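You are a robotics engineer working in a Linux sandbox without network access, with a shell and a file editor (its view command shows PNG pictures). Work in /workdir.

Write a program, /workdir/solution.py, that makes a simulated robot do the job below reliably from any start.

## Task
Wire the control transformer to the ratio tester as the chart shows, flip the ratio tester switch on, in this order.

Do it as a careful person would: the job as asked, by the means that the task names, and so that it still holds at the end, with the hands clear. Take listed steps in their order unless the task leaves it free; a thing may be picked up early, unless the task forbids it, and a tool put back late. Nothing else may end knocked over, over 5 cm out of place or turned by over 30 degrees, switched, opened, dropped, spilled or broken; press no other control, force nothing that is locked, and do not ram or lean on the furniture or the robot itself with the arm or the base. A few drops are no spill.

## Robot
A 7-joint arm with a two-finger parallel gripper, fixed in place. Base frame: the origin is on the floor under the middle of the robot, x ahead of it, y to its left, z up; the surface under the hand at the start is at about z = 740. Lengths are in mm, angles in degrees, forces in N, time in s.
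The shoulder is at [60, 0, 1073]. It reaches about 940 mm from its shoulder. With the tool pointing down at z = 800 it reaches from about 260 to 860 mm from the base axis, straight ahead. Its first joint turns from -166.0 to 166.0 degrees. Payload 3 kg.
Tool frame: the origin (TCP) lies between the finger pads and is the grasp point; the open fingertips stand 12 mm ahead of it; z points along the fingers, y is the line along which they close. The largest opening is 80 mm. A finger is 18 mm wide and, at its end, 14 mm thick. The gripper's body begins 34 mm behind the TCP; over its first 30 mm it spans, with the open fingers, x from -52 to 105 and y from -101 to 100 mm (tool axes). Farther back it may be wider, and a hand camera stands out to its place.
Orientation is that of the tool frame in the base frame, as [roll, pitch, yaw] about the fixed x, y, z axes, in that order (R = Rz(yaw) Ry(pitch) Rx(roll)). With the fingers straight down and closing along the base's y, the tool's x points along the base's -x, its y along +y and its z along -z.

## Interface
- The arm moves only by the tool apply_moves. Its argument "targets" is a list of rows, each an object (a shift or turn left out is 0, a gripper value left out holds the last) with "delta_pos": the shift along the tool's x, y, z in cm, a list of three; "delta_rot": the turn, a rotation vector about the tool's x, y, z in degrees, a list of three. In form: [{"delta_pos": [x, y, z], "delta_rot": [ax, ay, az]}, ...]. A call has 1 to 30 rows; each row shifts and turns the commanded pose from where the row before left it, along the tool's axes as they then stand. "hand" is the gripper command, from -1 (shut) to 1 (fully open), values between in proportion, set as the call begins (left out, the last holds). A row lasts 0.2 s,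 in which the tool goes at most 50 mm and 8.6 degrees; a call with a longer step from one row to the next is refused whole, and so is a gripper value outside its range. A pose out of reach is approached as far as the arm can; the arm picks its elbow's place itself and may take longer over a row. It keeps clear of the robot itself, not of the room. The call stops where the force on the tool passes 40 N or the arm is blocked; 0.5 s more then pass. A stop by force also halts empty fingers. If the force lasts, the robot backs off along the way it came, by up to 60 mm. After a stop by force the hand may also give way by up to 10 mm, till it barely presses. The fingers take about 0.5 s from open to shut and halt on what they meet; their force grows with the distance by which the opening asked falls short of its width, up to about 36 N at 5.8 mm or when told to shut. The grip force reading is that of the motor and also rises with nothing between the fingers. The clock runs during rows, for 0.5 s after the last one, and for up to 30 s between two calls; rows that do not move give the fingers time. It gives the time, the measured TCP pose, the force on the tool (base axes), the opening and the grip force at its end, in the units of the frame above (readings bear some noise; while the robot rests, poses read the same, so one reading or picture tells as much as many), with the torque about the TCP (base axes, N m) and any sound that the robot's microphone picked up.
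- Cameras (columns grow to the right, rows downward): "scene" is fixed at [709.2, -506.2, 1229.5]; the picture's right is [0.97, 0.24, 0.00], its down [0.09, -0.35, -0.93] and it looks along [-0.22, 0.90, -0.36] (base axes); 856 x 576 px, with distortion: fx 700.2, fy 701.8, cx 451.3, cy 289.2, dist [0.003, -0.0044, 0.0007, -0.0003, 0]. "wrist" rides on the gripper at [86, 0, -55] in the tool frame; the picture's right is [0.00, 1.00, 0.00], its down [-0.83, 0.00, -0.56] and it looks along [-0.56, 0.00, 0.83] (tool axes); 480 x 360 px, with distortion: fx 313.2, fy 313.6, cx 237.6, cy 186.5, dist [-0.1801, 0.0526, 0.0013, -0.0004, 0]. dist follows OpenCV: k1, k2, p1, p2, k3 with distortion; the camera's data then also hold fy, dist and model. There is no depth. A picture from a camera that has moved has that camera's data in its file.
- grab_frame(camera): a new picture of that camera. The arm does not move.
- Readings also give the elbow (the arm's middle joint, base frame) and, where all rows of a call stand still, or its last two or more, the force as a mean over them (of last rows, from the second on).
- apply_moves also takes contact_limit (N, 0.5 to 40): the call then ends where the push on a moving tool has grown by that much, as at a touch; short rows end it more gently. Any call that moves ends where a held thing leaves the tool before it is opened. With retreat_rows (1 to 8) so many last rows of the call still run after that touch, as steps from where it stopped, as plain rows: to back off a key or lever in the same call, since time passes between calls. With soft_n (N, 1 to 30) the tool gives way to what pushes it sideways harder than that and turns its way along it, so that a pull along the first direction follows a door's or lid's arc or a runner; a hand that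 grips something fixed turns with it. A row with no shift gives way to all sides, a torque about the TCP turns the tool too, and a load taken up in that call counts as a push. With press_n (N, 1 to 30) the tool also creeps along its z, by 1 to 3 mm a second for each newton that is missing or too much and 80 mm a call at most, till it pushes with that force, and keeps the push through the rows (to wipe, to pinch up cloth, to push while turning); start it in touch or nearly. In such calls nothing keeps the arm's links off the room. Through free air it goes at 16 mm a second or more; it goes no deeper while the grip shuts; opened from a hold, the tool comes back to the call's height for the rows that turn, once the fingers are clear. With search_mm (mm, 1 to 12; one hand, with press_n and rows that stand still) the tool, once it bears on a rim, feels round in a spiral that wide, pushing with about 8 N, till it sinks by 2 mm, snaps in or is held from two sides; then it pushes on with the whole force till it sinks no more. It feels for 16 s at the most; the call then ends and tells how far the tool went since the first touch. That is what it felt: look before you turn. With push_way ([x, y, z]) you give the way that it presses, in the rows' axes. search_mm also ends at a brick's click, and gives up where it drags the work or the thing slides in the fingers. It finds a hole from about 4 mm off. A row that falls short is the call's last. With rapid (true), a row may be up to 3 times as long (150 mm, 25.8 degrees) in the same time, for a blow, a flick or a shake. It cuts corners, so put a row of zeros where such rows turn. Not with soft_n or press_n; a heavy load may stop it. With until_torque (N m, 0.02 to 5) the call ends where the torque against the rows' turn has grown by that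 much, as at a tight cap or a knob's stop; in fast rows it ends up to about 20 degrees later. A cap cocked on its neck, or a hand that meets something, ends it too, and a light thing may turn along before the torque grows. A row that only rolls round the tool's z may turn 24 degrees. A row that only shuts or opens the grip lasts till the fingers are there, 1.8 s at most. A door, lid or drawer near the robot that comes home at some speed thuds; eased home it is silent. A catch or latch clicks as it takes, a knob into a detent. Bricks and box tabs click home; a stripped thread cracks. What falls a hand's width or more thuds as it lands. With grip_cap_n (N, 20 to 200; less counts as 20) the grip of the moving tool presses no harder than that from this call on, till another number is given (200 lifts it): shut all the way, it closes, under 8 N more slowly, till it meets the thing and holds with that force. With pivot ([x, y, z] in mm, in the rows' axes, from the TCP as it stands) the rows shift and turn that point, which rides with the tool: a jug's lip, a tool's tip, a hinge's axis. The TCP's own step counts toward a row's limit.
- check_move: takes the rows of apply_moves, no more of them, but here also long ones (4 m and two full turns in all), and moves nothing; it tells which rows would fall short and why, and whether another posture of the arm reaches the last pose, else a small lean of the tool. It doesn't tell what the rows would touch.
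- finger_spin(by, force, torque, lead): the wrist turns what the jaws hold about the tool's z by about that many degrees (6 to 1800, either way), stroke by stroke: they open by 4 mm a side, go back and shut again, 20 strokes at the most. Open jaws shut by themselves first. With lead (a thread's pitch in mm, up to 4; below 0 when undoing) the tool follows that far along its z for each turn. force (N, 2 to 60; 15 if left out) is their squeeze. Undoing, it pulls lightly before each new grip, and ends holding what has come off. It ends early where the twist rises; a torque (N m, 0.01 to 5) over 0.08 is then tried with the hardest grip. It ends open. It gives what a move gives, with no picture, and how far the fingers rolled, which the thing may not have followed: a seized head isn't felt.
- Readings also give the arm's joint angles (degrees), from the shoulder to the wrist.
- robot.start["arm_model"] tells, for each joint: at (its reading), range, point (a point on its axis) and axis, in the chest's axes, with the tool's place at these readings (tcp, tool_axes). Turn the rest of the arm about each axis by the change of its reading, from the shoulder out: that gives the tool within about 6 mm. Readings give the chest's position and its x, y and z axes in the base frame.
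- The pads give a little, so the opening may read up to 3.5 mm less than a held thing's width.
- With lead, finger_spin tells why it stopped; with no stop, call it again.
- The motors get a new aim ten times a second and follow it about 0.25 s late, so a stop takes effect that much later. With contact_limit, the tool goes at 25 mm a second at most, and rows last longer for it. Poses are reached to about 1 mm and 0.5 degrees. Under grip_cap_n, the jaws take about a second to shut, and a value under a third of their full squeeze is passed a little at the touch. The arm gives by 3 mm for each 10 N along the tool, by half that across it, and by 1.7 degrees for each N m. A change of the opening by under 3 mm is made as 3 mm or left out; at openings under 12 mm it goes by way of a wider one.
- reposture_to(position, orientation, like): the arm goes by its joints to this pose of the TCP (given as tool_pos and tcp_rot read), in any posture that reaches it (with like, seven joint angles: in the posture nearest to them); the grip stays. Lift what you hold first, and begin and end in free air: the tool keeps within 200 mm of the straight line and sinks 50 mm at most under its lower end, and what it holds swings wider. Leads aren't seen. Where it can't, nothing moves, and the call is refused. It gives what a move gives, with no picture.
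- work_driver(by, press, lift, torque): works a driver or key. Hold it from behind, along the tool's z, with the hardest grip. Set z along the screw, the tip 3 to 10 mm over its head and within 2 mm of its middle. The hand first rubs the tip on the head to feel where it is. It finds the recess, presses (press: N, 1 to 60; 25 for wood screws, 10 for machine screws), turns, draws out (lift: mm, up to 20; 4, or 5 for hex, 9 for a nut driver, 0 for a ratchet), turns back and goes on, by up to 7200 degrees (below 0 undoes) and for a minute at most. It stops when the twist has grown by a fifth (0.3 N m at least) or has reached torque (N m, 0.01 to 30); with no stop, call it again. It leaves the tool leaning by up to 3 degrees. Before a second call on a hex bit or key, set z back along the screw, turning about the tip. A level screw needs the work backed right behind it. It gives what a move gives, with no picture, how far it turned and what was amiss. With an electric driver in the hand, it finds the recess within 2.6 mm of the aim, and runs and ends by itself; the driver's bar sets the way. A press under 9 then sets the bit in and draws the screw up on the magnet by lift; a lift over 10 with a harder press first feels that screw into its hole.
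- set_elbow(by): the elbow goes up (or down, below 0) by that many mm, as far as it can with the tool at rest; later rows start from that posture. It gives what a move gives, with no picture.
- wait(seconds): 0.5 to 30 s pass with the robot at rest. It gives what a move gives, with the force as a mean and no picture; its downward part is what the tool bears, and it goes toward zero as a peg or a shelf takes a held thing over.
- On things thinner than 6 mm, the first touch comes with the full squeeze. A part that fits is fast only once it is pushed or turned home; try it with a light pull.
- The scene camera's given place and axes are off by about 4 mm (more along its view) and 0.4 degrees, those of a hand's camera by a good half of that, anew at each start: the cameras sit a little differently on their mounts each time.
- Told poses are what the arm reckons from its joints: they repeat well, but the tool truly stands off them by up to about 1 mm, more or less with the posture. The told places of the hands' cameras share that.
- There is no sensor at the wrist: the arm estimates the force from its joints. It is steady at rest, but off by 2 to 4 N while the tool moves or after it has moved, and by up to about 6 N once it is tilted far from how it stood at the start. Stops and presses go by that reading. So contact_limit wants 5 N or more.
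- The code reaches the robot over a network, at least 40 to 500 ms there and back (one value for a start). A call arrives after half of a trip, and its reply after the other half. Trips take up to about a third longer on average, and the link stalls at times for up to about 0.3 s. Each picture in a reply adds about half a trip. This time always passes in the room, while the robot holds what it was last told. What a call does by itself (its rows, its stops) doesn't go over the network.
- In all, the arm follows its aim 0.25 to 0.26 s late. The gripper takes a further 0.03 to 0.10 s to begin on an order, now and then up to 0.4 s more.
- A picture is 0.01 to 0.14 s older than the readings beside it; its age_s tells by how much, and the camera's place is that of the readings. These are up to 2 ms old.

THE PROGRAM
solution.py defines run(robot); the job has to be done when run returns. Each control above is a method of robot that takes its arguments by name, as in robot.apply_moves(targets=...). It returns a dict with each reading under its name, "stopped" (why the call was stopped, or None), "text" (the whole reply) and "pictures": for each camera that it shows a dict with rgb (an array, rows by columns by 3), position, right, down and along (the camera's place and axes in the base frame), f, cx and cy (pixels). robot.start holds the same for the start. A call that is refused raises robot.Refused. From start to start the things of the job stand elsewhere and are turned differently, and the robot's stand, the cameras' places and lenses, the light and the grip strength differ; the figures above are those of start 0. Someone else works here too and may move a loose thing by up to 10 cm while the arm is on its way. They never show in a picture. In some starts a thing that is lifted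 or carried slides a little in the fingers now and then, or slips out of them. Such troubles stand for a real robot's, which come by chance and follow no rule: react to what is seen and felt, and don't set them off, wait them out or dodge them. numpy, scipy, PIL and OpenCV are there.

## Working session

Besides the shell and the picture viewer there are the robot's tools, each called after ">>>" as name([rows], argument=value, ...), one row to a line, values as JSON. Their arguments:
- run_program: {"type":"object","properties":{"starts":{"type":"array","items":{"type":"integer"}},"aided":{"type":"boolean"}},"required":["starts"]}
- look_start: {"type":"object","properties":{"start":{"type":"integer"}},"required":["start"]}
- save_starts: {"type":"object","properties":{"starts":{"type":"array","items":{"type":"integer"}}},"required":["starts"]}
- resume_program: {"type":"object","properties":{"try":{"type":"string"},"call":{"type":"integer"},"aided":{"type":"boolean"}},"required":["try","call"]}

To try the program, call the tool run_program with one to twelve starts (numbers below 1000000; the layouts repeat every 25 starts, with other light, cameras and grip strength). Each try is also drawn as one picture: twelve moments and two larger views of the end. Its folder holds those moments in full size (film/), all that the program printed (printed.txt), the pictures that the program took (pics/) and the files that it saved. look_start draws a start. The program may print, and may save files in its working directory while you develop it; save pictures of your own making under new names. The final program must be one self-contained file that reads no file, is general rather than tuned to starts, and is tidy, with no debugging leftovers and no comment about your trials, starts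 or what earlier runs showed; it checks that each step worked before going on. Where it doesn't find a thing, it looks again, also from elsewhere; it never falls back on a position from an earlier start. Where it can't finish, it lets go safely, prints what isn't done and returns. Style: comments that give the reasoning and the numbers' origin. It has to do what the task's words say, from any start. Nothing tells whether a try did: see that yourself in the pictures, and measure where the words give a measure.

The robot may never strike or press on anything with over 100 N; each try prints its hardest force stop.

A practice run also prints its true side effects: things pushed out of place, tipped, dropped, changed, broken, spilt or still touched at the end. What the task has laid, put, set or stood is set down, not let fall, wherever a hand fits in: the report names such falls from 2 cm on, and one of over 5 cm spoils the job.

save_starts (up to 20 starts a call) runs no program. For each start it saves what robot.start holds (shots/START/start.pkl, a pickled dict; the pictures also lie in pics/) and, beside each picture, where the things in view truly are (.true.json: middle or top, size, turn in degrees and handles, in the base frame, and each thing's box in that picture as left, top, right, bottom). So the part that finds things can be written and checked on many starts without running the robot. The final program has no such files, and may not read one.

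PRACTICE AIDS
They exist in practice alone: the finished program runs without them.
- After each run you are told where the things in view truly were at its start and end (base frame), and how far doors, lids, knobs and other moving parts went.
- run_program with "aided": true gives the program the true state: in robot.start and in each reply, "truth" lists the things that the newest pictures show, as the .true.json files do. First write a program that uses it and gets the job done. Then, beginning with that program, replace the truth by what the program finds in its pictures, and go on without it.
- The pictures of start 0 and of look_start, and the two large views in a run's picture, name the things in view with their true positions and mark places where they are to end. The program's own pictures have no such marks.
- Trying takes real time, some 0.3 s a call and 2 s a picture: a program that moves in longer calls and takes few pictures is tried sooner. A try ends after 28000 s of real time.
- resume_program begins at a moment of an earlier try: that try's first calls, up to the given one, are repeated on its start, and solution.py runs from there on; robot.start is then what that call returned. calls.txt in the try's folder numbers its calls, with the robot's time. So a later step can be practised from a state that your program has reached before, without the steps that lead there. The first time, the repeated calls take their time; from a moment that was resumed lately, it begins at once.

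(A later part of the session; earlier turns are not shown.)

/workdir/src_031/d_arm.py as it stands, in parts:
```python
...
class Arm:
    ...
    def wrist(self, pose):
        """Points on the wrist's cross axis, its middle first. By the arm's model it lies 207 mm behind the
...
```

```bash
cd /workdir && cmp solution.py final_031.py && grep -n -i -E '(#|""").*\b(start|starts|trial|trials|runs?|debug|todo|tried|practice|truth)\b' solution.py; grep -n -E 'open\(|imwrite|pickle|truth|time\.sleep|print\(' solution.py; sed -n 188,430p solution.py
```

```text
1608:                print(f"While letting go, {trouble}.")
1610:        print("Not done: " + "; ".join(left + ["the tester is not switched on"]) + ".")
1620:            print("Done: all four leads are connected and the tester is switched on.")
1623:            print(f"Trying again: {trouble}.")


# ---------------------------------------------------------------------------------------------------
# Pictures
# ---------------------------------------------------------------------------------------------------

class View:
    """A wrist picture, its camera, and its colours relative to the grey-white bench top."""

    def __init__(self, picture, tool, opening, mount_error, white):
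        self.tool_at, self.tool_axes = tool
        self.eye = np.array(picture["position"], float) + self.tool_axes @ mount_error
        u, _, vt = np.linalg.svd(np.array([picture["right"], picture["down"], picture["along"]], float))
        self.axes = u @ vt
        self.matrix = np.array([[picture["f"], 0, picture["cx"]],
                                [0, picture.get("fy", picture["f"]), picture["cy"]], [0, 0, 1]], float)
        self.dist = np.array(picture.get("dist", np.zeros(5)), float)
        raw = cv2.GaussianBlur(picture["rgb"].astype(np.float32), (0, 0), 0.6)
        self.free = self.outside_fingers(raw.shape[:2], opening)
        self.white = self.bench_colour(raw, white)
        self.rgb = raw / self.white

    def outside_fingers(self, shape, opening):
        """1 where the picture shows the room, 0 on the fingers (their outline, grown by 1 mm)."""
        free = np.ones(shape, np.float32)
        for side in (-1, 1):
            for inner, outer, zs in ((-1, 15, (-7, 13)), (6, 21, (-15, -6)), (10, 28, (-30, -14))):
                corners = grid((-10, 10), side * (opening / 2 + np.array([inner, outer])), zs)
                outline = self.project(self.tool_at + corners @ self.tool_axes.T)
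                cv2.fillConvexPoly(free, cv2.convexHull(np.int32(outline)), 0)
        return free

    def bench_colour(self, raw, before):
        """The brighter of the nearly grey pixels are bench top; with too few, the last estimate holds."""
        pixels = raw[self.free > 0][::7]
        cast = pixels / (np.float32([1, 1, 1]) if before is None else before)
        grey = pixels[cast.min(1) > (0.68 if before is None else 0.85) * cast.max(1)]
        if before is not None and len(grey) < 0.25 * len(pixels):
            return before
        return np.median(grey[grey.sum(1) >= np.percentile(grey.sum(1), 40)], 0)

    def project(self, points):
        """Column and row of points in the picture, by OpenCV's lens model."""
        seen = (np.asarray(points, np.float32) - np.float32(self.eye)) @ np.float32(self.axes.T)
        depth = np.maximum(seen[..., 2], 1)
        # The lens model holds only near the picture; places far outside it must stay outside.
        x, y = np.clip(seen[..., 0] / depth, -1.6, 1.6), np.clip(seen[..., 1] / depth, -1.6, 1.6)
        k1, k2, p1, p2, k3 = self.dist.tolist()
        r2 = x * x + y * y
        radial = 1 + r2 * (k1 + r2 * (k2 + r2 * k3))
        (fx, _, cx), (_, fy, cy) = self.matrix[:2].tolist()
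        return np.stack([fx * (x * radial + 2 * p1 * x * y + p2 * (r2 + 2 * x * x)) + cx,
                         fy * (y * radial + p1 * (r2 + 2 * y * y) + 2 * p2 * x * y) + cy], -1)

    def ray(self, pixel):
        x, y = cv2.undistortPointsIter(np.array(pixel, float).reshape(1, 1, 2), self.matrix, self.dist,
                                       None, None, (cv2.TERM_CRITERIA_COUNT, 30, 0)).ravel()
        ray = np.array([x, y, 1]) @ self.axes
        return ray / np.linalg.norm(ray)

    def drop(self, ray, z):
        """Where a line of sight comes down to height z."""
        return self.eye + ray * (z - self.eye[2]) / min(ray[2], -0.1)

    def colours(self, points):
        return sample(self.rgb, self.project(points))

    def shows(self, points):
        return sample(self.free, self.project(points)) > 0.99


def paint(rgb, name):
    """How much a colour (bench top = 1, 1, 1) looks like a paint, from 0 to 1.

    Lit from above they read: red (1.1, .34, .3), yellow (1.3, 1.1, .3), blue (.33, .55, .95), black
    (.33, .33, .33), brown (.62, .38, .27), slate (.57, .66, .77). Ratios to the brightest channel
    are used, as shade changes them little.
    """
    bright = np.maximum(rgb.max(-1), 1e-3)
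    r, g, b = np.moveaxis(rgb, -1, 0) / np.maximum(bright, 0.25)

    def ramp(value, zero, one):
        return np.clip((value - zero) / (one - zero), 0, 1)

    if name == "red":       # the second term keeps out the orange-brown of wood and stains
        return ramp(r - g - 1.5 * np.maximum(g - b, 0), 0.1, 0.55) * ramp(bright, 0.3, 0.55)
    if name == "yellow":
        return ramp(np.minimum(r, g) - b - np.maximum(r - g, 0), 0.04, 0.34) * ramp(bright, 0.4, 0.7)
    if name == "blue":
        return ramp(b - r, 0.15, 0.6) * ramp(bright, 0.3, 0.5)
    if name == "brown":
        return (ramp(r - g, 0.05, 0.28) * ramp(r - g, 0.62, 0.5) * ramp(g - b, 0.3, 0.2)
                * ramp(bright, 1.0, 0.8))
    if name == "slate":
        return (ramp(b - r, 0.06, 0.2) * ramp(b - r, 0.6, 0.45) * ramp(b - g, 0.01, 0.06)
                * ramp(rgb[..., 0], 0.85, 0.7) * ramp(bright, 0.3, 0.42))
    grey = ramp(np.ptp(rgb, axis=-1), 0.3, 0.17)
    if name == "black":
        return ramp(bright, 0.75, 0.42) * grey
    return ramp(bright, 0.4, 0.55) * grey       # bare bench top


def mount_error(view):
    """The camera's true place minus its told place, in tool axes, from a picture of the open fingers.

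    Each dark pad ends in a wedge on its white finger. The wedge's point is a fixed spot of the hand and
    shows the same on any background, so the lines of sight to the two points meet at the camera.
    """
    grey = np.log(view.rgb.mean(-1) + 0.06)
    row, column = np.mgrid[-30:31, -30:31].astype(np.float32)
    across = column - np.where(row < 0, -0.48 * row, 0.60 * row)       # the two edges' slopes
    wedge = -across * np.exp(-across ** 2 / 4.5) * ((abs(row) > 4) & (abs(row) < 27))
    normal, right_side = np.zeros((3, 3)), np.zeros(3)
    for side in (-1, 1):
        spot = view.tool_at + view.tool_axes @ [9.9, side * 48.7, -5.6]
        u, v = np.int32(view.project(spot)) - 28                       # search 8 mm each way
        response = cv2.filter2D(grey, -1, np.ascontiguousarray(wedge[:, ::-side]))
        ray = view.ray(peak(response[v:v + 57, u:u + 57]) + [u, v])
        across_ray = np.eye(3) - np.outer(ray, ray)
        normal += across_ray
        right_side += across_ray @ spot
    return (np.linalg.solve(normal, right_side) - view.eye) @ view.tool_axes


def outline_score(view, layer, model, poses, reach):
    """For each pose: how well the paint ends along the painted box's outline, 1 for all of it.

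    An edge is part of the outline if just one of its two faces is painted and turned to the camera.
    The paint is compared `reach` mm to either side of it, square to the line of sight.
    """
    f0, f1, l0, l1, top = model["boxes"][0]
    low, high = np.array([f0, l0, TABLE], float), np.array([f1, l1, top], float)
    spots, faces = [], []
    for a, b in itertools.combinations(range(3), 2):
        along = 3 - a - b
        for sign_a, sign_b in itertools.product((-1, 1), repeat=2):
            for share in np.linspace(0.15, 0.85, 4 + int(high[along] - low[along]) // 30):
                spot = low + share * (high - low)
                spot[a], spot[b] = (high if sign_a > 0 else low)[a], (high if sign_b > 0 else low)[b]
                spots.append(spot)
                faces.append([np.eye(3)[a] * sign_a, np.eye(3)[b] * sign_b])
    spots, faces = np.array(spots), np.array(faces)
    offset = view.eye - poses * [1, 1, 0]
    eye = np.stack([(offset * way(poses[:, 2])).sum(1), (offset * way(poses[:, 2] + 90)).sum(1), offset[:, 2]], 1)
    sight = eye[:, None] - spots
    shown = np.einsum("psk,sfk->psf", sight, faces) > 0
    shown &= model["painted_front"] | (faces[..., 0] >= 0)
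    outward = np.cross(np.cross(faces[:, 0], faces[:, 1]), sight)
    other_face = np.where(shown[..., :1], faces[:, 1], faces[:, 0])
    outward *= (np.sign((outward * other_face).sum(-1)) * reach / np.linalg.norm(outward, axis=-1))[..., None]
    inner, outer = view.project(place(spots - outward, poses)), view.project(place(spots + outward, poses))
    on_outline = shown[..., 0] != shown[..., 1]
    step = (sample(layer, inner) - sample(layer, outer)) * sample(view.free, inner) * sample(view.free, outer)
    return (step * on_outline).sum(1) / np.maximum(on_outline.sum(1), 1)


def fit_instrument(view, model, pose):
    """Fits an instrument's outline near a pose; gives the pose and its score."""
    layer = np.float32(paint(view.rgb, model["paint"]))
    for reach, blur in ((8, 2.5), (2.5, 1.0)):
        soft = cv2.GaussianBlur(layer, (0, 0), blur)
        pose, score = climb(lambda poses: outline_score(view, soft, model, poses, reach), pose,
                            np.array([0.5, 0.5, 0.35]) * reach, 3)
    return pose, score


def search_instrument(view, model, shoulder):
    """The best pose of an instrument in the whole picture, with its panel turned towards the robot."""
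    layer = np.float32(paint(view.rgb, model["paint"]))
    f0, f1, _, _, top = model["boxes"][0]
    step = 10 if f1 - f0 < 50 else 16           # about half the painted box's thickness, at the most
    tops = grid(np.arange(-600, 601, step), np.arange(-600, 601, step), [top]) + at_height(view.eye, 0)
    tops = tops[sample(cv2.blur(layer, (5, 5)) * view.free, view.project(tops)) > 0.35]
    if not len(tops):
        return None, 0.0
    tops = tops[::len(tops) // 700 + 1]
    facing = np.degrees(np.arctan2(tops[:, 1] - shoulder[1], tops[:, 0] - shoulder[0]))
    soft, guesses = cv2.GaussianBlur(layer, (0, 0), 3), []
    for skew in range(-63, 64, 9):
        poses = tops - way(facing + skew) * (f0 + f1) / 2
        poses[:, 2] = facing + skew
        scores = outline_score(view, soft, model, poses, step)
        guesses.append((scores.max(), poses[np.argmax(scores)]))
    guesses.sort(key=lambda guess: -guess[0])
    return max((fit_instrument(view, model, pose) for _, pose in guesses[:3]), key=lambda fit: fit[1])


def find_socket(view, instrument, socket):
    """The middle of a socket near its expected place and its contrast with the panel (0 to 1); None out of view.

    The panel is redrawn as seen from the front, at 0.5 mm a pixel, and searched for a 16 mm disc that
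    differs from it. The line of sight to that disc is then cut with the sockets' known height.
    """
    centre = instrument.point(0, instrument.sockets[socket], SOCKET_Z)
    left = way(instrument.heading + 90)
    offsets = np.arange(-48, 49) / 2
    points = centre + offsets[None, :, None] * left + offsets[:, None, None] * UP
    if not view.shows(points[32:65, 32:65]).all():
        return None
    rgb = view.colours(points)
    # The grey sockets lack the brown panel's colour; the coloured ones are darker than the white panel.
    plain = (rgb[..., 0] - rgb[..., 2]) / (rgb.max(-1) + 0.02) if instrument.model["painted_front"] else rgb.min(-1)
    panel = np.median(plain[:64, 20:-20][view.shows(points[:64, 20:-20])])
    differs = np.float32(np.clip(1 - plain / max(panel, 0.1), 0, 1))
    radius = np.hypot(*np.meshgrid(offsets[24:-24], offsets[24:-24]))
    inside, ring = radius < 7.7, (radius > 8.2) & (radius < 12)
    response = cv2.filter2D(differs, -1, np.float32(inside / inside.sum() - ring / ring.sum()))
    window = response[24:-24, 36:-36]           # 12 mm up and down, 6 mm to the sides
    sideways, upwards = (peak(window) - [12, 24]) / 2
    ray = centre + sideways * left + upwards * UP - view.eye
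    return view.drop(ray / np.linalg.norm(ray), SOCKET_Z), float(window.max())


def find_nose(view, colour, middle, axes):
    """Where a held plug is, from the front end of its body: (ahead, left) of `middle`, and a score 0 to 1."""
    offsets = np.arange(-72, 73) / 4
    nose = middle + axes[:, 0] * PLUG_NOSE
    points = nose + offsets[:, None, None] * axes[:, 0] + offsets[None, :, None] * axes[:, 1]
    rgb = view.colours(points)
    if colour == "black":
        rgb = rgb / max(np.percentile(rgb[80:].max(-1), 70), 0.5)       # the hand shades the bench
    f, l = np.abs(np.meshgrid(offsets[32:-32], offsets[32:-32], indexing="ij"))
    behind = offsets[32:-32, None] < 0
    body = behind & (f < 7) & (l < 6.8)
    around = ~body & (f < np.where(behind, 7, 3)) & (l < 9.5) & (l > 2.8)       # without the pin
    kernel = np.float32(body / body.sum() - around / around.sum())
    window = cv2.filter2D(np.float32(paint(rgb, colour)), -1, kernel)[32:-32, 56:-56]   # 10 along, 4 across
    left, ahead = (peak(window) - [16, 40]) / 4
    return np.array([ahead, left]), float(window.max())


def find_tail(view, colour, instrument, socket):
    """How far a plug stands out of its socket, from the shoulders at its body's rear, and a score 0 to 1."""
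    offsets = np.arange(-60, 61) / 2
    f, l = np.meshgrid(offsets, offsets, indexing="ij")
    rear = np.stack([f - PLUG_BODY, l + instrument.sockets[socket], np.full(f.shape, SOCKET_Z)], -1)
    rgb = view.colours(place(rear.reshape(-1, 3), instrument.pose[None]).reshape(rear.shape))
    f, l = f[36:-36, 36:-36], np.abs(l[36:-36, 36:-36])
    body, beside = (f > 0) & (f < 8) & (l < 6.5), (f < 0) & (f > -8) & (l > 4) & (l < 9)
    kernel = np.float32(body / body.sum() - beside / beside.sum())
    window = cv2.filter2D(np.float32(paint(rgb, colour)), -1, kernel)[30:73, 52:-52]    # 15 out, 6 in, 4 across
    return (30 - peak(window)[1]) / 2, float(window.max())
```

>>> run_program(starts=[401,402,403,404,405,406,407,409,410,412,415,418])

```text
start 401: the program ran to its end; ended at 705 s after 420 calls; force stops 0; side effects: none; picture: runs/033_start401/film.png
truly, at the start (base frame, mm): red test lead middle [534.0, -48.0, 742.0]; red plug middle [567.0, 86.0, 746.0], turned -24.0 degrees; red plug middle [613.0, 65.0, 746.0], turned -24.0 degrees; black test lead middle [69.0, 530.0, 742.0]; black plug middle [72.0, 668.0, 746.0], turned -12.0 degrees; black plug middle [121.0, 658.0, 746.0], turned -12.0 degrees; yellow test lead middle [673.0, 40.0, 742.0]; yellow plug middle [732.0, 164.0, 746.0], turned -36.0 degrees; yellow plug middle [773.0, 135.0, 746.0], turned -36.0 degrees; blue test lead middle [181.0, 437.0, 742.0]; blue plug middle [217.0, 570.0, 746.0], turned -26.0 degrees; blue plug middle [262.0, 548.0, 746.0], turned -26.0 degrees; ratio tester switch middle [432.0, 460.0, 862.0], turned to -25.0 degrees (shut -25.0, open 25.0); control transformer middle [539.0, 271.0, 802.0], turned -64.0 degrees
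truly, at the end (base frame, mm): red test lead middle [287.0, 346.0, 766.0]; red plug middle [427.0, 299.0, 790.0], turned -64.0 degrees; red plug middle [312.0, 503.0, 789.0], turned -45.0 degrees; black test lead middle [308.0, 322.0, 765.0]; black plug middle [442.0, 268.0, 790.0], turned -64.0 degrees; black plug middle [341.0, 475.0, 790.0], turned -45.0 degrees; yellow test lead middle [350.0, 258.0, 774.0]; yellow plug middle [369.0, 446.0, 790.0], turned -45.0 degrees; blue test lead middle [337.0, 273.0, 767.0]; blue plug middle [461.0, 226.0, 790.0], turned -64.0 degrees; blue plug middle [397.0, 418.0, 790.0], turned -45.0 degrees; ratio tester switch middle [445.0, 473.0, 862.0], turned to 25.0 degrees (shut -25.0, open 25.0); control transformer middle [539.0, 271.0, 802.0], turned -64.0 degrees
truly, parts that move: ratio tester switch turns from -25 (shut) to 25 (open) degrees: -25 at the start, -25 to 25 on the way, 25 at the end
Done: all four leads are connected and the tester is switched on.

start 402: the program ran to its end; ended at 784 s after 486 calls; force stops 0; side effects: none; picture: runs/033_start402/film.png
truly, at the start (base frame, mm): red test lead middle [556.0, 115.0, 742.0]; red plug middle [608.0, 243.0, 746.0], turned -33.0 degrees; red plug middle [650.0, 216.0, 746.0], turned -33.0 degrees; black test lead middle [175.0, 669.0, 742.0]; black plug middle [243.0, 738.0, 746.0], turned -9.0 degrees; black plug middle [292.0, 730.0, 746.0], turned -9.0 degrees; yellow test lead middle [579.0, -86.0, 742.0]; yellow plug middle [588.0, 52.0, 746.0], turned -14.0 degrees; yellow plug middle [637.0, 39.0, 746.0], turned -14.0 degrees; blue test lead middle [121.0, 520.0, 742.0]; blue plug middle [174.0, 647.0, 746.0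], turned -33.0 degrees; blue plug middle [216.0, 620.0, 746.0], turned -33.0 degrees; ratio tester switch middle [396.0, 495.0, 862.0], turned to -25.0 degrees (shut -25.0, open 25.0)
truly, at the end (base frame, mm): red test lead middle [280.0, 372.0, 774.0]; red plug middle [433.0, 369.0, 790.0], turned -43.0 degrees; red plug middle [276.0, 538.0, 790.0], turned -45.0 degrees; black test lead middle [320.0, 372.0, 775.0]; black plug middle [305.0, 509.0, 790.0], turned -44.0 degrees; black plug middle [458.0, 346.0, 790.0], turned -43.0 degrees; yellow test lead middle [368.0, 306.0, 776.0]; yellow plug middle [334.0, 482.0, 790.0], turned -45.0 degrees; blue test lead middle [351.0, 309.0, 764.0]; blue plug middle [492.0, 315.0, 790.0], turned -43.0 degrees; blue plug middle [362.0, 454.0, 790.0], turned -45.0 degrees; ratio tester switch middle [410.0, 509.0, 862.0], turned to 25.0 degrees (shut -25.0, open 25.0); control transformer middle [547.0, 384.0, 802.0], turned -43.0 degrees
truly, parts that move: ratio tester switch turns from -25 (shut) to 25 (open) degrees: -25 at the start, -25 to 25 on the way, 25 at the end
Done: all four leads are connected and the tester is switched on.

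start 403: the program ran to its end; ended at 667 s after 459 calls; force stops 0; side effects: none; picture: runs/033_start403/film.png
truly, at the start (base frame, mm): red test lead middle [383.0, -224.0, 742.0]; red plug middle [517.0, -190.0, 746.0], turned -86.0 degrees; red plug middle [520.0, -240.0, 746.0], turned -86.0 degrees; black test lead middle [558.0, 402.0, 744.0]; black plug middle [677.0, 467.0, 746.0], turned -74.0 degrees; black plug middle [697.0, 420.0, 746.0], turned -73.0 degrees; yellow test lead middle [502.0, -294.0, 742.0]; yellow plug middle [643.0, -310.0, 746.0], turned -118.0 degrees; yellow plug middle [619.0, -354.0, 746.0], turned -118.0 degrees; blue test lead middle [452.0, 372.0, 742.0]; blue plug middle [586.0, 404.0, 746.0], turned -87.0 degrees; blue plug middle [589.0, 354.0, 746.0], turned -85.0 degrees; ratio tester switch middle [630.0, 170.0, 862.0], turned to -25.0 degrees (shut -25.0, open 25.0)
truly, at the end (base frame, mm): red test lead middle [478.0, 160.0, 769.0]; red plug middle [575.0, 34.0, 790.0], turned -98.0 degrees; red plug middle [576.0, 285.0, 790.0], turned -90.0 degrees; black test lead middle [491.0, 125.0, 769.0]; black plug middle [576.0, 245.0, 790.0], turned -90.0 degrees; black plug middle [570.0, 0.0, 790.0], turned 82.0 degrees; yellow test lead middle [468.0, 48.0, 772.0]; yellow plug middle [555.0, -113.0, 790.0], turned -98.0 degrees; yellow plug middle [576.0, 205.0, 790.0], turned -90.0 degrees; blue test lead middle [482.0, 48.0, 774.0]; blue plug middle [577.0, 165.0, 790.0], turned -89.0 degrees; blue plug middle [563.0, -45.0, 790.0], turned -98.0 degrees; ratio tester switch middle [650.0, 170.0, 862.0], turned to 25.0 degrees (shut -25.0, open 25.0); control transformer middle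 [652.0, -51.0, 802.0], turned -97.0 degrees
truly, parts that move: ratio tester switch turns from -25 (shut) to 25 (open) degrees: -25 at the start, -25 to 25 on the way, 25 at the end
Done: all four leads are connected and the tester is switched on.

start 404: the program ran to its end; ended at 714 s after 461 calls; force stops 0; side effects: none; picture: runs/033_start404/film.png
truly, at the start (base frame, mm): red test lead middle [547.0, -274.0, 742.0]; red plug middle [665.0, -241.0, 746.0], turned -62.0 degrees; red plug middle [688.0, -285.0, 746.0], turned -62.0 degrees; black test lead middle [554.0, 508.0, 742.0]; black plug middle [682.0, 557.0, 746.0], turned -79.0 degrees; black plug middle [692.0, 508.0, 746.0], turned -79.0 degrees; yellow test lead middle [342.0, -377.0, 742.0]; yellow plug middle [452.0, -294.0, 746.0], turned -63.0 degrees; yellow plug middle [474.0, -339.0, 746.0], turned -64.0 degrees; blue test lead middle [389.0, 279.0, 742.0]; blue plug middle [517.0, 329.0, 746.0], turned -79.0 degrees; blue plug middle [527.0, 280.0, 746.0], turned -79.0 degrees; ratio tester switch middle [630.0, 170.0, 862.0], turned to -25.0 degrees (shut -25.0, open 25.0)
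truly, at the end (base frame, mm): red test lead middle [447.0, 153.0, 779.0]; red plug middle [531.0, 72.0, 790.0], turned -96.0 degrees; red plug middle [576.0, 285.0, 790.0], turned -90.0 degrees; black test lead middle [464.0, 156.0, 763.0]; black plug middle [528.0, 39.0, 790.0], turned -97.0 degrees; black plug middle [577.0, 245.0, 790.0], turned -90.0 degrees; yellow test lead middle [450.0, 76.0, 775.0]; yellow plug middle [515.0, -75.0, 790.0], turned -97.0 degrees; yellow plug middle [577.0, 205.0, 790.0], turned -90.0 degrees; blue test lead middle [444.0, 96.0, 763.0]; blue plug middle [522.0, -7.0, 790.0], turned -97.0 degrees; blue plug middle [576.0, 165.0, 790.0], turned -90.0 degrees; ratio tester switch middle [650.0, 170.0, 862.0], turned to 25.0 degrees (shut -25.0, open 25.0); control transformer middle [611.0, -11.0, 802.0], turned -96.0 degrees
truly, parts that move: ratio tester switch turns from -25 (shut) to 25 (open) degrees: -25 at the start, -25 to 25 on the way, 25 at the end
Done: all four leads are connected and the tester is switched on.

start 405: the program ran to its end; ended at 629 s after 438 calls; force stops 0; side effects: none; picture: runs/033_start405/film.png
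truly, at the start (base frame, mm): red test lead middle [572.0, -206.0, 742.0]; red plug middle [710.0, -193.0, 746.0], turned -95.0 degrees; red plug middle [705.0, -243.0, 746.0], turned -95.0 degrees; black test lead middle [451.0, 508.0, 742.0]; black plug middle [587.0, 526.0, 746.0], turned -93.0 degrees; black plug middle [585.0, 476.0, 746.0], turned -93.0 degrees; yellow test lead middle [448.0, -311.0, 742.0]; yellow plug middle [586.0, -319.0, 746.0], turned -104.0 degrees; yellow plug middle [574.0, -368.0, 746.0], turned -104.0 degrees; blue test lead middle [360.0, 398.0, 742.0]; blue plug middle [498.0, 390.0, 746.0], turned -103.0 degrees; blue plug middle [486.0, 342.0, 746.0], turned -103.0 degrees; ratio tester switch middle [630.0, 170.0, 862.0], turned to -25.0 degrees (shut -25.0, open 25.0)
truly, at the end (base frame, mm): red test lead middle [520.0, 148.0, 777.0]; red plug middle [576.0, 285.0, 790.0], turned -90.0 degrees; red plug middle [640.0, 41.0, 790.0], turned -95.0 degrees; black test lead middle [506.0, 119.0, 769.0]; black plug middle [638.0, 7.0, 790.0], turned -96.0 degrees; black plug middle [576.0, 245.0, 790.0], turned -90.0 degrees; yellow test lead middle [511.0, 45.0, 776.0]; yellow plug middle [628.0, -106.0, 790.0], turned -96.0 degrees; yellow plug middle [577.0, 205.0, 790.0], turned -90.0 degrees; blue test lead middle [507.0, 82.0, 767.0]; blue plug middle [633.0, -38.0, 790.0], turned -96.0 degrees; blue plug middle [576.0, 165.0, 790.0], turned -90.0 degrees; ratio tester switch middle [650.0, 170.0, 862.0], turned to 25.0 degrees (shut -25.0, open 25.0); control transformer middle [722.0, -40.0, 802.0], turned -95.0 degrees
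truly, parts that move: ratio tester switch turns from -25 (shut) to 25 (open) degrees: -25 at the start, -25 to 25 on the way, 25 at the end
Done: all four leads are connected and the tester is switched on.

start 406: the program ran to its end; ended at 680 s after 446 calls; force stops 0; side effects: none; picture: runs/033_start406/film.png
truly, at the start (base frame, mm): red test lead middle [714.0, 264.0, 742.0]; red plug middle [772.0, 373.0, 746.0], turned -17.0 degrees; red plug middle [820.0, 358.0, 746.0], turned -17.0 degrees; black test lead middle [-2.0, 721.0, 742.0]; black plug middle [111.0, 799.0, 746.0], turned -66.0 degrees; black plug middle [132.0, 753.0, 746.0], turned -66.0 degrees; yellow test lead middle [567.0, 102.0, 742.0]; yellow plug middle [672.0, 191.0, 746.0], turned -61.0 degrees; yellow plug middle [697.0, 147.0, 746.0], turned -61.0 degrees; blue test lead middle [70.0, 604.0, 742.0]; blue plug middle [201.0, 646.0, 746.0], turned -83.0 degrees; blue plug middle [208.0, 596.0, 746.0], turned -83.0 degrees; ratio tester switch middle [432.0, 601.0, 862.0], turned to -25.0 degrees (shut -25.0, open 25.0)
truly, at the end (base frame, mm): red test lead middle [315.0, 492.0, 767.0]; red plug middle [452.0, 482.0, 790.0], turned -67.0 degrees; red plug middle [311.0, 644.0, 790.0], turned -45.0 degrees; black test lead middle [318.0, 473.0, 762.0]; black plug middle [466.0, 451.0, 790.0], turned -67.0 degrees; black plug middle [340.0, 616.0, 790.0], turned -45.0 degrees; yellow test lead middle [357.0, 410.0, 774.0]; yellow plug middle [511.0, 346.0, 790.0], turned -67.0 degrees; yellow plug middle [368.0, 588.0, 790.0], turned -46.0 degrees; blue test lead middle [347.0, 426.0, 762.0]; blue plug middle [484.0, 409.0, 790.0],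 turned -67.0 degrees; blue plug middle [397.0, 559.0, 790.0], turned -45.0 degrees; ratio tester switch middle [445.0, 615.0, 862.0], turned to 25.0 degrees (shut -25.0, open 25.0); control transformer middle [563.0, 449.0, 802.0], turned -67.0 degrees
truly, parts that move: ratio tester switch turns from -25 (shut) to 25 (open) degrees: -25 at the start, -25 to 25 on the way, 25 at the end
Done: all four leads are connected and the tester is switched on.

start 407: the program ran to its end; ended at 799 s after 472 calls; force stops 0; side effects: none; picture: runs/033_start407/film.png
truly, at the start (base frame, mm): red test lead middle [705.0, 57.0, 744.0]; red plug middle [708.0, 198.0, 747.0], turned -12.0 degrees; red plug middle [757.0, 183.0, 747.0], turned -11.0 degrees; black test lead middle [63.0, 582.0, 742.0]; black plug middle [114.0, 710.0, 746.0], turned -32.0 degrees; black plug middle [157.0, 683.0, 746.0], turned -32.0 degrees; yellow test lead middle [734.0, 97.0, 743.0]; yellow plug middle [838.0, 188.0, 746.0], turned -60.0 degrees; yellow plug middle [863.0, 145.0, 746.0], turned -57.0 degrees; blue test lead middle [221.0, 473.0, 742.0]; blue plug middle [303.0, 584.0, 746.0], turned -47.0 degrees; blue plug middle [337.0, 548.0, 746.0], turned -47.0 degrees; ratio tester switch middle [502.0, 531.0, 862.0], turned to -25.0 degrees (shut -25.0, open 25.0)
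truly, at the end (base frame, mm): red test lead middle [353.0, 409.0, 774.0]; red plug middle [489.0, 412.0, 790.0], turned -74.0 degrees; red plug middle [383.0, 574.0, 790.0], turned -45.0 degrees; black test lead middle [358.0, 413.0, 763.0]; black plug middle [499.0, 379.0, 790.0], turned -75.0 degrees; black plug middle [411.0, 546.0, 790.0], turned -45.0 degrees; yellow test lead middle [400.0, 356.0, 773.0]; yellow plug middle [530.0, 269.0, 790.0], turned -75.0 degrees; yellow plug middle [439.0, 517.0, 790.0], turned -45.0 degrees; blue test lead middle [379.0, 351.0, 760.0]; blue plug middle [468.0, 489.0, 790.0], turned -45.0 degrees; blue plug middle [511.0, 335.0, 790.0], turned -74.0 degrees; ratio tester switch middle [516.0, 544.0, 862.0], turned to 25.0 degrees (shut -25.0, open 25.0); control transformer middle [595.0, 365.0, 802.0], turned -74.0 degrees
truly, parts that move: ratio tester switch turns from -25 (shut) to 25 (open) degrees: -25 at the start, -25 to 25 on the way, 25 at the end
Done: all four leads are connected and the tester is switched on.

start 409: the program ran to its end; ended at 729 s after 429 calls; force stops 0; side effects: none; picture: runs/033_start409/film.png
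truly, at the start (base frame, mm): red test lead middle [686.0, 133.0, 742.0]; red plug middle [716.0, 268.0, 746.0], turned -23.0 degrees; red plug middle [762.0, 248.0, 746.0], turned -23.0 degrees; black test lead middle [164.0, 725.0, 742.0]; black plug middle [278.0, 803.0, 746.0], turned -66.0 degrees; black plug middle [298.0, 757.0, 746.0], turned -66.0 degrees; yellow test lead middle [751.0, 71.0, 742.0]; yellow plug middle [794.0, 203.0, 746.0], turned -28.0 degrees; yellow plug middle [838.0, 179.0, 746.0], turned -28.0 degrees; blue test lead middle [303.0, 541.0, 742.0]; blue plug middle [312.0, 679.0, 746.0], turned -14.0 degrees; blue plug middle [361.0, 667.0, 746.0], turned -14.0 degrees; ratio tester switch middle [538.0, 566.0, 862.0], turned to -25.0 degrees (shut -25.0, open 25.0)
truly, at the end (base frame, mm): red test lead middle [436.0, 435.0, 773.0]; red plug middle [585.0, 449.0, 790.0], turned -36.0 degrees; red plug middle [418.0, 609.0, 790.0], turned -45.0 degrees; black test lead middle [463.0, 433.0, 766.0]; black plug middle [613.0, 430.0, 790.0], turned -37.0 degrees; black plug middle [446.0, 581.0, 790.0], turned -44.0 degrees; yellow test lead middle [530.0, 387.0, 775.0]; yellow plug middle [475.0, 553.0, 790.0], turned -45.0 degrees; blue test lead middle [510.0, 397.0, 769.0]; blue plug middle [503.0, 525.0, 790.0], turned -44.0 degrees; blue plug middle [651.0, 403.0, 790.0], turned -37.0 degrees; ratio tester switch middle [551.0, 580.0, 862.0], turned to 25.0 degrees (shut -25.0, open 25.0); control transformer middle [698.0, 478.0, 802.0], turned -36.0 degrees
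truly, parts that move: ratio tester switch turns from -25 (shut) to 25 (open) degrees: -25 at the start, -25 to 25 on the way, 25 at the end
Done: all four leads are connected and the tester is switched on.

start 410: the program ran to its end; ended at 624 s after 401 calls; force stops 0; side effects: none; picture: runs/033_start410/film.png
truly, at the start (base frame, mm): red test lead middle [523.0, 137.0, 742.0]; red plug middle [528.0, 275.0, 746.0], turned -12.0 degrees; red plug middle [577.0, 264.0, 746.0], turned -12.0 degrees; black test lead middle [18.0, 659.0, 742.0]; black plug middle [58.0, 791.0, 746.0], turned -27.0 degrees; black plug middle [102.0, 768.0, 746.0], turned -27.0 degrees; yellow test lead middle [729.0, 123.0, 742.0]; yellow plug middle [730.0, 261.0, 746.0], turned -11.0 degrees; yellow plug middle [779.0, 252.0, 746.0], turned -11.0 degrees; blue test lead middle [44.0, 551.0, 740.0]; blue plug middle [111.0, 672.0, 746.0], turned -40.0 degrees; blue plug middle [150.0, 640.0, 746.0], turned -40.0 degrees; ratio tester switch middle [396.0, 637.0, 862.0], turned to -25.0 degrees (shut -25.0, open 25.0); control transformer middle [500.0, 483.0, 802.0], turned -36.0 degrees
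truly, at the end (base frame, mm): red test lead middle [255.0, 504.0, 775.0]; red plug middle [388.0, 454.0, 790.0], turned -36.0 degrees; red plug middle [277.0, 680.0, 790.0], turned -45.0 degrees; black test lead middle [296.0, 487.0, 769.0]; black plug middle [416.0, 435.0, 790.0], turned -36.0 degrees; black plug middle [305.0, 652.0, 790.0], turned -45.0 degrees; yellow test lead middle [352.0, 431.0, 775.0]; yellow plug middle [508.0, 367.0, 790.0], turned -36.0 degrees; yellow plug middle [333.0, 623.0, 790.0], turned -45.0 degrees; blue test lead middle [337.0, 437.0, 768.0]; blue plug middle [453.0, 408.0, 790.0], turned -36.0 degrees; blue plug middle [361.0, 595.0, 790.0], turned -45.0 degrees; ratio tester switch middle [410.0, 650.0, 862.0], turned to 25.0 degrees (shut -25.0, open 25.0); control transformer middle [500.0, 483.0, 802.0], turned -36.0 degrees
truly, parts that move: ratio tester switch turns from -25 (shut) to 25 (open) degrees: -25 at the start, -25 to 25 on the way, 25 at the end
Done: all four leads are connected and the tester is switched on.

start 412: the program ran to its end; ended at 734 s after 472 calls; force stops 0; side effects: none; picture: runs/033_start412/film.png
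truly, at the start (base frame, mm): red test lead middle [477.0, 90.0, 742.0]; red plug middle [548.0, 208.0, 746.0], turned -41.0 degrees; red plug middle [586.0, 175.0, 746.0], turned -41.0 degrees; black test lead middle [-84.0, 694.0, 742.0]; black plug middle [46.0, 740.0, 746.0], turned -81.0 degrees; black plug middle [54.0, 691.0, 746.0], turned -81.0 degrees; yellow test lead middle [683.0, 117.0, 742.0]; yellow plug middle [696.0, 254.0, 746.0], turned -16.0 degrees; yellow plug middle [744.0, 241.0, 746.0], turned -16.0 degrees; blue test lead middle [138.0, 732.0, 742.0]; blue plug middle [236.0, 831.0, 746.0], turned -80.0 degrees; blue plug middle [245.0, 781.0, 746.0], turned -80.0 degrees; ratio tester switch middle [396.0, 566.0, 862.0], turned to -25.0 degrees (shut -25.0, open 25.0)
truly, at the end (base frame, mm): red test lead middle [278.0, 454.0, 769.0]; red plug middle [431.0, 441.0, 790.0], turned -54.0 degrees; red plug middle [276.0, 609.0, 790.0], turned -45.0 degrees; black test lead middle [301.0, 433.0, 762.0]; black plug middle [305.0, 581.0, 790.0], turned -44.0 degrees; black plug middle [428.0, 422.0, 746.0], turned 134.0 degrees; yellow test lead middle [351.0, 373.0, 775.0]; yellow plug middle [334.0, 552.0, 789.0], turned -44.0 degrees; blue test lead middle [325.0, 415.0, 769.0]; blue plug middle [479.0, 377.0, 790.0], turned -54.0 degrees; blue plug middle [362.0, 524.0, 790.0], turned -45.0 degrees; ratio tester switch middle [410.0, 579.0, 862.0], turned to 25.0 degrees (shut -25.0, open 25.0); control transformer middle [546.0, 434.0, 802.0], turned -53.0 degrees
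truly, parts that move: ratio tester switch turns from -25 (shut) to 25 (open) degrees: -25 at the start, -25 to 25 on the way, 25 at the end
Done: all four leads are connected and the tester is switched on.

start 415: the program ran to its end; ended at 684 s after 398 calls; force stops 0; side effects: none; picture: runs/033_start415/film.png
truly, at the start (base frame, mm): red test lead middle [569.0, -23.0, 742.0]; red plug middle [646.0, 91.0, 746.0], turned -44.0 degrees; red plug middle [681.0, 56.0, 746.0], turned -44.0 degrees; black test lead middle [208.0, 642.0, 742.0]; black plug middle [284.0, 757.0, 746.0], turned -44.0 degrees; black plug middle [320.0, 723.0, 746.0], turned -44.0 degrees; yellow test lead middle [708.0, 68.0, 742.0]; yellow plug middle [750.0, 195.0, 746.0], turned -69.0 degrees; yellow plug middle [768.0, 149.0, 746.0], turned -69.0 degrees; blue test lead middle [162.0, 435.0, 742.0]; blue plug middle [252.0, 540.0, 746.0], turned -51.0 degrees; blue plug middle [283.0, 501.0, 746.0], turned -51.0 degrees; ratio tester switch middle [502.0, 460.0, 862.0], turned to -25.0 degrees (shut -25.0, open 25.0)
truly, at the end (base frame, mm): red test lead middle [351.0, 360.0, 765.0]; red plug middle [494.0, 350.0, 790.0], turned -61.0 degrees; red plug middle [382.0, 503.0, 790.0], turned -45.0 degrees; black test lead middle [371.0, 339.0, 764.0]; black plug middle [512.0, 321.0, 790.0], turned -61.0 degrees; black plug middle [411.0, 474.0, 790.0], turned -45.0 degrees; yellow test lead middle [424.0, 288.0, 772.0]; yellow plug middle [569.0, 222.0, 790.0], turned -61.0 degrees; yellow plug middle [439.0, 447.0, 790.0], turned -45.0 degrees; blue test lead middle [406.0, 287.0, 763.0]; blue plug middle [535.0, 281.0, 790.0], turned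 -61.0 degrees; blue plug middle [468.0, 418.0, 790.0], turned -45.0 degrees; ratio tester switch middle [516.0, 474.0, 862.0], turned to 25.0 degrees (shut -25.0, open 25.0); control transformer middle [609.0, 330.0, 802.0], turned -60.0 degrees
truly, parts that move: ratio tester switch turns from -25 (shut) to 25 (open) degrees: -25 at the start, -25 to 25 on the way, 25 at the end
Done: all four leads are connected and the tester is switched on.

start 418: the program ran to its end; ended at 599 s after 401 calls; force stops 0; side effects: none; picture: runs/033_start418/film.png
truly, at the start (base frame, mm): red test lead middle [475.0, 102.0, 742.0]; red plug middle [559.0, 211.0, 746.0], turned -48.0 degrees; red plug middle [592.0, 174.0, 746.0], turned -48.0 degrees; black test lead middle [59.0, 765.0, 742.0]; black plug middle [174.0, 841.0, 746.0], turned -67.0 degrees; black plug middle [194.0, 795.0, 746.0], turned -67.0 degrees; yellow test lead middle [612.0, 287.0, 742.0]; yellow plug middle [743.0, 327.0, 746.0], turned -83.0 degrees; yellow plug middle [749.0, 278.0, 746.0], turned -83.0 degrees; blue test lead middle [130.0, 467.0, 742.0]; blue plug middle [176.0, 597.0, 746.0], turned -30.0 degrees; blue plug middle [220.0, 572.0, 746.0], turned -30.0 degrees; ratio tester switch middle [396.0, 566.0, 862.0], turned to -25.0 degrees (shut -25.0, open 25.0); control transformer middle [510.0, 421.0, 802.0], turned -76.0 degrees
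truly, at the end (base frame, mm): red test lead middle [255.0, 474.0, 764.0]; red plug middle [405.0, 471.0, 790.0], turned -76.0 degrees; red plug middle [277.0, 609.0, 790.0], turned -45.0 degrees; black test lead middle [264.0, 449.0, 765.0]; black plug middle [415.0, 438.0, 790.0], turned -76.0 degrees; black plug middle [305.0, 581.0, 790.0], turned -45.0 degrees; yellow test lead middle [353.0, 386.0, 778.0]; yellow plug middle [442.0, 327.0, 790.0], turned -76.0 degrees; yellow plug middle [334.0, 553.0, 790.0], turned 135.0 degrees; blue test lead middle [292.0, 402.0, 761.0]; blue plug middle [426.0, 393.0, 790.0], turned -76.0 degrees; blue plug middle [361.0, 524.0, 790.0], turned -45.0 degrees; ratio tester switch middle [410.0, 579.0, 862.0], turned to 25.0 degrees (shut -25.0, open 25.0); control transformer middle [510.0, 421.0, 802.0], turned -76.0 degrees
truly, parts that move: ratio tester switch turns from -25 (shut) to 25 (open) degrees: -25 at the start, -25 to 25 on the way, 25 at the end
Done: all four leads are connected and the tester is switched on.
```

```bash
cd /workdir && cat > cs.py <<'E'
# compact call list: python cs.py RUNFOLDER
import sys
rows=[l.split() for l in open(f'/workdir/runs/{sys.argv[1]}/calls.txt')]
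t=0;out=[];g=0
for r in rows:
    try: n=int(r[0]); tt=float(r[1])
    except: continue
    nm={'apply_moves':'a','check_move':'c','grab_frame':'G'}.get(r[3],r[3])
    if nm=='c': t=tt; continue
    out.append((f'\n#{g} {n}@{tt:.0f} G' if nm=='G' else nm+(f'{tt-t:.1f}' if nm=='a' else ''))); t=tt
    g+=nm=='G'
s=' '.join(out)
print('\n'.join(l for l in s.split('\n') if len(l.split())>6)); print(g)
E
python cs.py 033_start412; ls runs/033_start412/pics/*wrist.png | wc -l;  ls runs/033_start412/pics/ | head -4
python - <<'E'
import cv2,glob,numpy as np
fs=sorted(glob.glob('/workdir/runs/033_start412/pics/*wrist.png'))[-5:-1]
ims=[cv2.resize(cv2.imread(f),None,fx=1.4,fy=1.4) for f in fs]
cv2.imwrite('/workdir/v/p.png',np.vstack([np.hstack(ims[:2]),np.hstack(ims[2:])]))
E
```

```text
#5 13@19 G a1.4 a1.8 reposture_to a2.2 
#9 44@43 G a1.6 a1.3 a1.4 a1.1 a1.0 
#11 55@66 G a3.6 a1.0 a1.1 a0.8 a1.9 a1.5 a1.4 a1.3 a0.8 a1.4 a1.6 a2.2 
#16 90@103 G a1.8 a1.4 a2.0 reposture_to a6.9 a1.3 a1.2 a1.5 a1.0 a4.3 a1.5 a1.3 a1.0 a3.6 a1.2 a3.5 a6.2 a3.1 a6.7 a1.3 
#18 121@163 G a1.1 a1.2 a1.5 a1.0 a0.9 
#20 132@195 G a3.6 a1.0 a1.1 a0.8 a2.2 a0.8 a1.9 a1.6 a2.1 a1.0 a1.4 a0.8 a1.1 a1.4 a1.1 a1.1 a0.8 a1.1 a1.6 a3.3 
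#25 179@241 G a1.2 a1.7 a1.5 a1.8 a1.0 
#27 190@272 G a3.6 a0.9 a1.0 a0.9 a2.1 a1.6 a1.5 a1.4 a0.9 a1.0 a1.7 a3.1 
#32 221@308 G a6.2 a1.4 a1.4 a1.1 a5.1 a1.5 a1.3 a1.0 a3.6 a1.3 a3.4 a6.3 a3.0 a6.4 
#34 245@355 G a1.1 a1.4 a1.5 a1.1 a0.8 
#36 256@389 G a3.9 a1.0 a1.1 a0.8 a2.1 a1.6 a1.5 a0.8 a1.5 a1.7 a2.5 
#41 291@426 G a1.1 a1.4 a1.7 reposture_to a4.0 a1.5 a1.4 a1.1 a0.8 
#43 306@458 G a3.5 a1.0 a1.1 a0.9 a2.1 a1.5 a1.2 a0.9 a1.0 a1.7 a2.7 
#44 319@476 G a1.3 a1.8 reposture_to a3.0 
#48 340@499 G a1.3 a1.3 a1.5 a1.0 a1.7 
#50 351@532 G a3.5 a1.0 a1.1 a0.9 a2.0 a1.7 a1.4 a0.9 a1.0 a1.7 a2.8 
#55 383@563 G a1.2 a1.2 a1.8 reposture_to a4.5 a1.4 a1.5 a1.0 a0.9 
#57 398@599 G a3.5 a1.1 a1.1 a0.8 a2.1 a1.6 a1.3 a0.8 a1.1 a1.8 a2.3 
#58 411@617 G a1.3 a1.6 reposture_to a3.1 
#62 428@638 G a1.2 a1.4 a1.5 a1.0 a1.6 
#64 439@677 G a3.5 a1.2 a1.0 a0.9 a2.0 a1.7 a1.6 a1.7 a2.0 a2.1 a0.9 a1.3 a1.8 a6.9 
#67 458@714 G a1.4 a1.2 a1.7 a1.0 a1.1 a1.7 a1.6 
#68 466@724 G a2.0 a1.0 a3.7 a1.4 a1.9 
70
71
000_scene.json
000_scene.png
000_wrist.json
000_wrist.png
```

View /workdir/v/p.png

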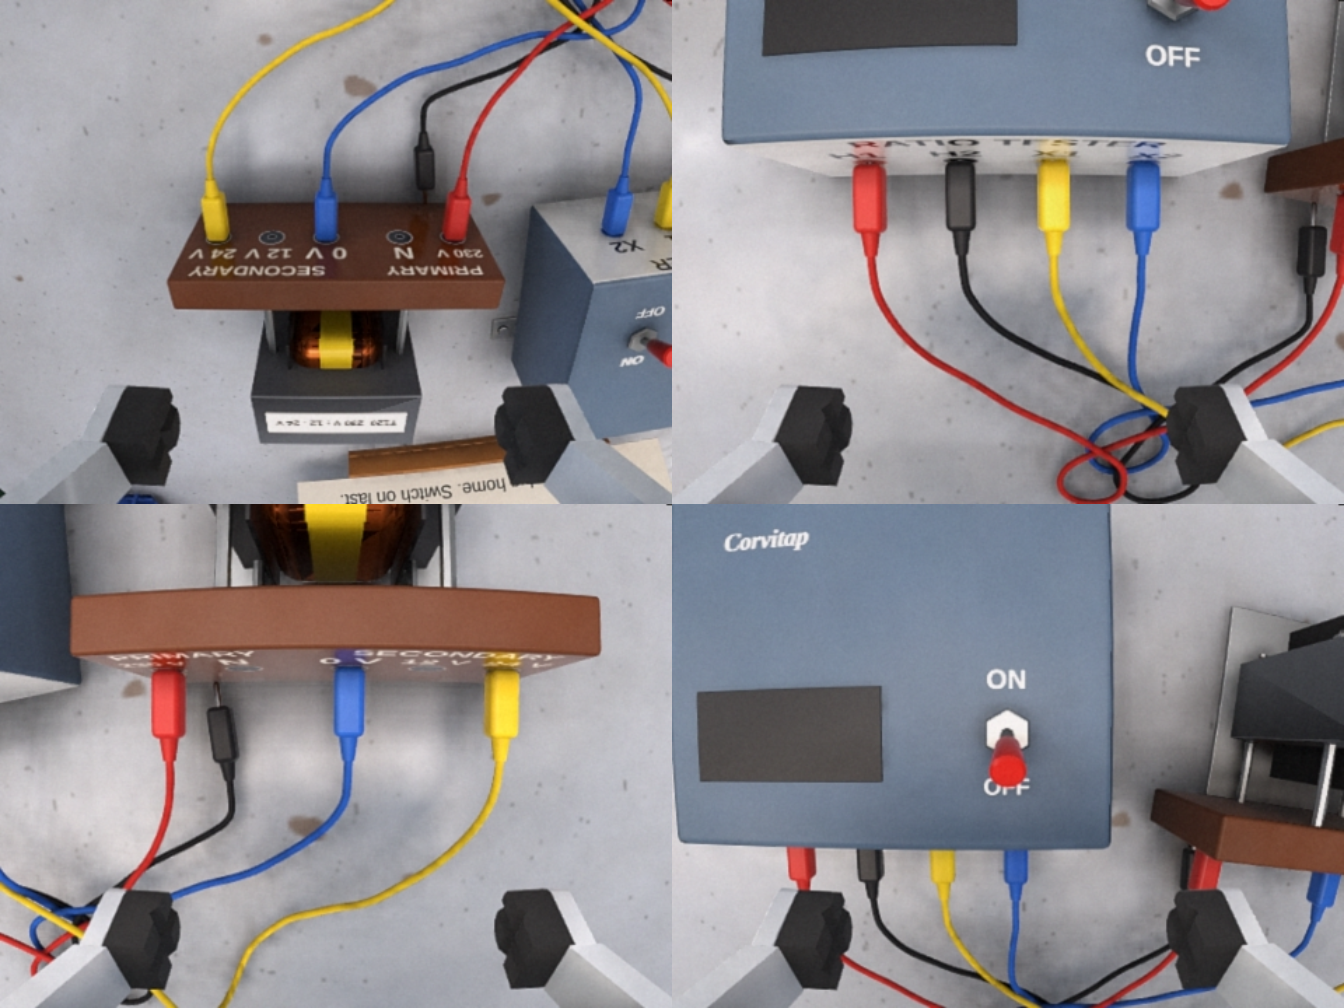

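```bash
cd /workdir && python - <<'E'
import cv2,glob,numpy as np
fs=sorted(glob.glob('/workdir/runs/033_start412/pics/*wrist.png'))
print([fs[i] for i in (18,19,20,21,22,23,24)])
ims=[cv2.imread(fs[i]) for i in (19,20,21,22,23,24)]
cv2.imwrite('/workdir/v/p.png',np.vstack([np.hstack(ims[:3]),np.hstack(ims[3:])]))
E
sed -n 120,156p runs/033_start412/calls.txt | tr '\n' ';'; cat mkres.sh; cat src/z_debug.py
```

```text
['/workdir/runs/033_start412/pics/138_wrist.png', '/workdir/runs/033_start412/pics/142_wrist.png', '/workdir/runs/033_start412/pics/151_wrist.png', '/workdir/runs/033_start412/pics/155_wrist.png', '/workdir/runs/033_start412/pics/179_wrist.png', '/workdir/runs/033_start412/pics/183_wrist.png', '/workdir/runs/033_start412/pics/186_wrist.png']
120 162.7 s apply_moves;121 162.8 s grab_frame;122 163.5 s check_move;123 163.6 s check_move;124 164.7 s apply_moves;125 165.9 s apply_moves;126 167.4 s apply_moves;127 168.4 s apply_moves;128 169.3 s apply_moves;129 169.4 s grab_frame;130 193.7 s apply_moves;131 194.6 s apply_moves;132 194.7 s grab_frame;133 198.3 s apply_moves;134 199.3 s apply_moves;135 200.4 s apply_moves;136 201.2 s apply_moves;137 203.4 s apply_moves;138 204.2 s apply_moves;139 206.1 s apply_moves;140 207.7 s apply_moves;141 209.8 s apply_moves;142 210.8 s apply_moves;143 212.2 s apply_moves;144 213.0 s apply_moves;145 214.1 s apply_moves;146 215.5 s apply_moves;147 216.6 s apply_moves;148 217.7 s apply_moves;149 218.5 s apply_moves;150 219.6 s apply_moves;151 221.2 s apply_moves;152 221.4 s check_move;153 224.7 s apply_moves;154 224.8 s grab_frame;155 225.4 s check_move;156 227.6 s apply_moves;#!/bin/sh
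# mkres.sh "tester pose" "transformer pose" "missing sockets" cap_seconds
cd /workdir; ./build.sh; cat >> solution.py <<EOT

_init3 = Job.__init__
def _init4(self, robot):
    _init3(self, robot)
    self.tester, self.transformer = Instrument(TESTER, ($1)), Instrument(TRANSFORMER, ($2))
    for colour in CHART:
        for instrument, socket in self.ends(colour):
            if socket not in ($3,): instrument.plugged.add(socket)
    self.calibrate()
Job.__init__ = _init4
EOT
sed -i "s/_R\['t'\] > 1700/_R['t'] > $4/" solution.py; python -m py_compile solution.py


import pickle, traceback
np.set_printoptions(precision=1, suppress=True, linewidth=200)
_LOG, _R = [], {}
def note(*a):
    def f(x):
        if isinstance(x, float): return f"{x:.2f}"
        if isinstance(x, Pose): return f"P({x.at} h{x.heading:.0f} t{x.tilt:.0f} r{x.roll:.0f})"
        return str(x)
    line = " ".join([f"[{_R['n']}|{_R['t']:.0f}s]", *map(f, a)])
    open("notes.txt", "a").write(line + "\n")
    if a[0] in ("end",): print(line[:170])
class _Spy:
    def __init__(s, r): s._r, s.start, s.Refused = r, r.start, r.Refused
    def __getattr__(s, name):
        def call(**kw):
            if _R['t'] > 1700: raise SystemError('time cap')
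            try: out = getattr(s._r, name)(**kw)
            except s.Refused as x:
                _R['n'] += 1; _LOG.append((name, kw, {'refused': str(x)})); note("REFUSED", name, x); raise
            _R['n'] += 1; _R['t'] = out.get('time', _R['t'])
            _LOG.append((name, kw, {**out, 'pictures': out['pictures'] if name == 'grab_frame' else None})); return out
        return call
_run = run
_init = Job.__init__
def _init2(self, robot): _init(self, robot); _R['job'] = self
Job.__init__ = _init2
_tinit = Trouble.__init__
def _tinit2(self, *a):
    _tinit(self, *a); r = _R['job'].arm.reading
    note("TROUBLE", *a, '<'.join(f.name for f in traceback.extract_stack()[-2:-6:-1]), np.int32(r['tool_pos']), np.int32(r['joint angles']), r['ft_force'])
Trouble.__init__ = _tinit2
def run(robot):
    _R.update(n=0, t=0.0); _LOG.clear()
    try: _run(_Spy(robot))
    except Exception: print(traceback.format_exc()[-500:])
    finally:
        note("end")
        pickle.dump((robot.start, _LOG), open("log.pkl", "wb"))
```

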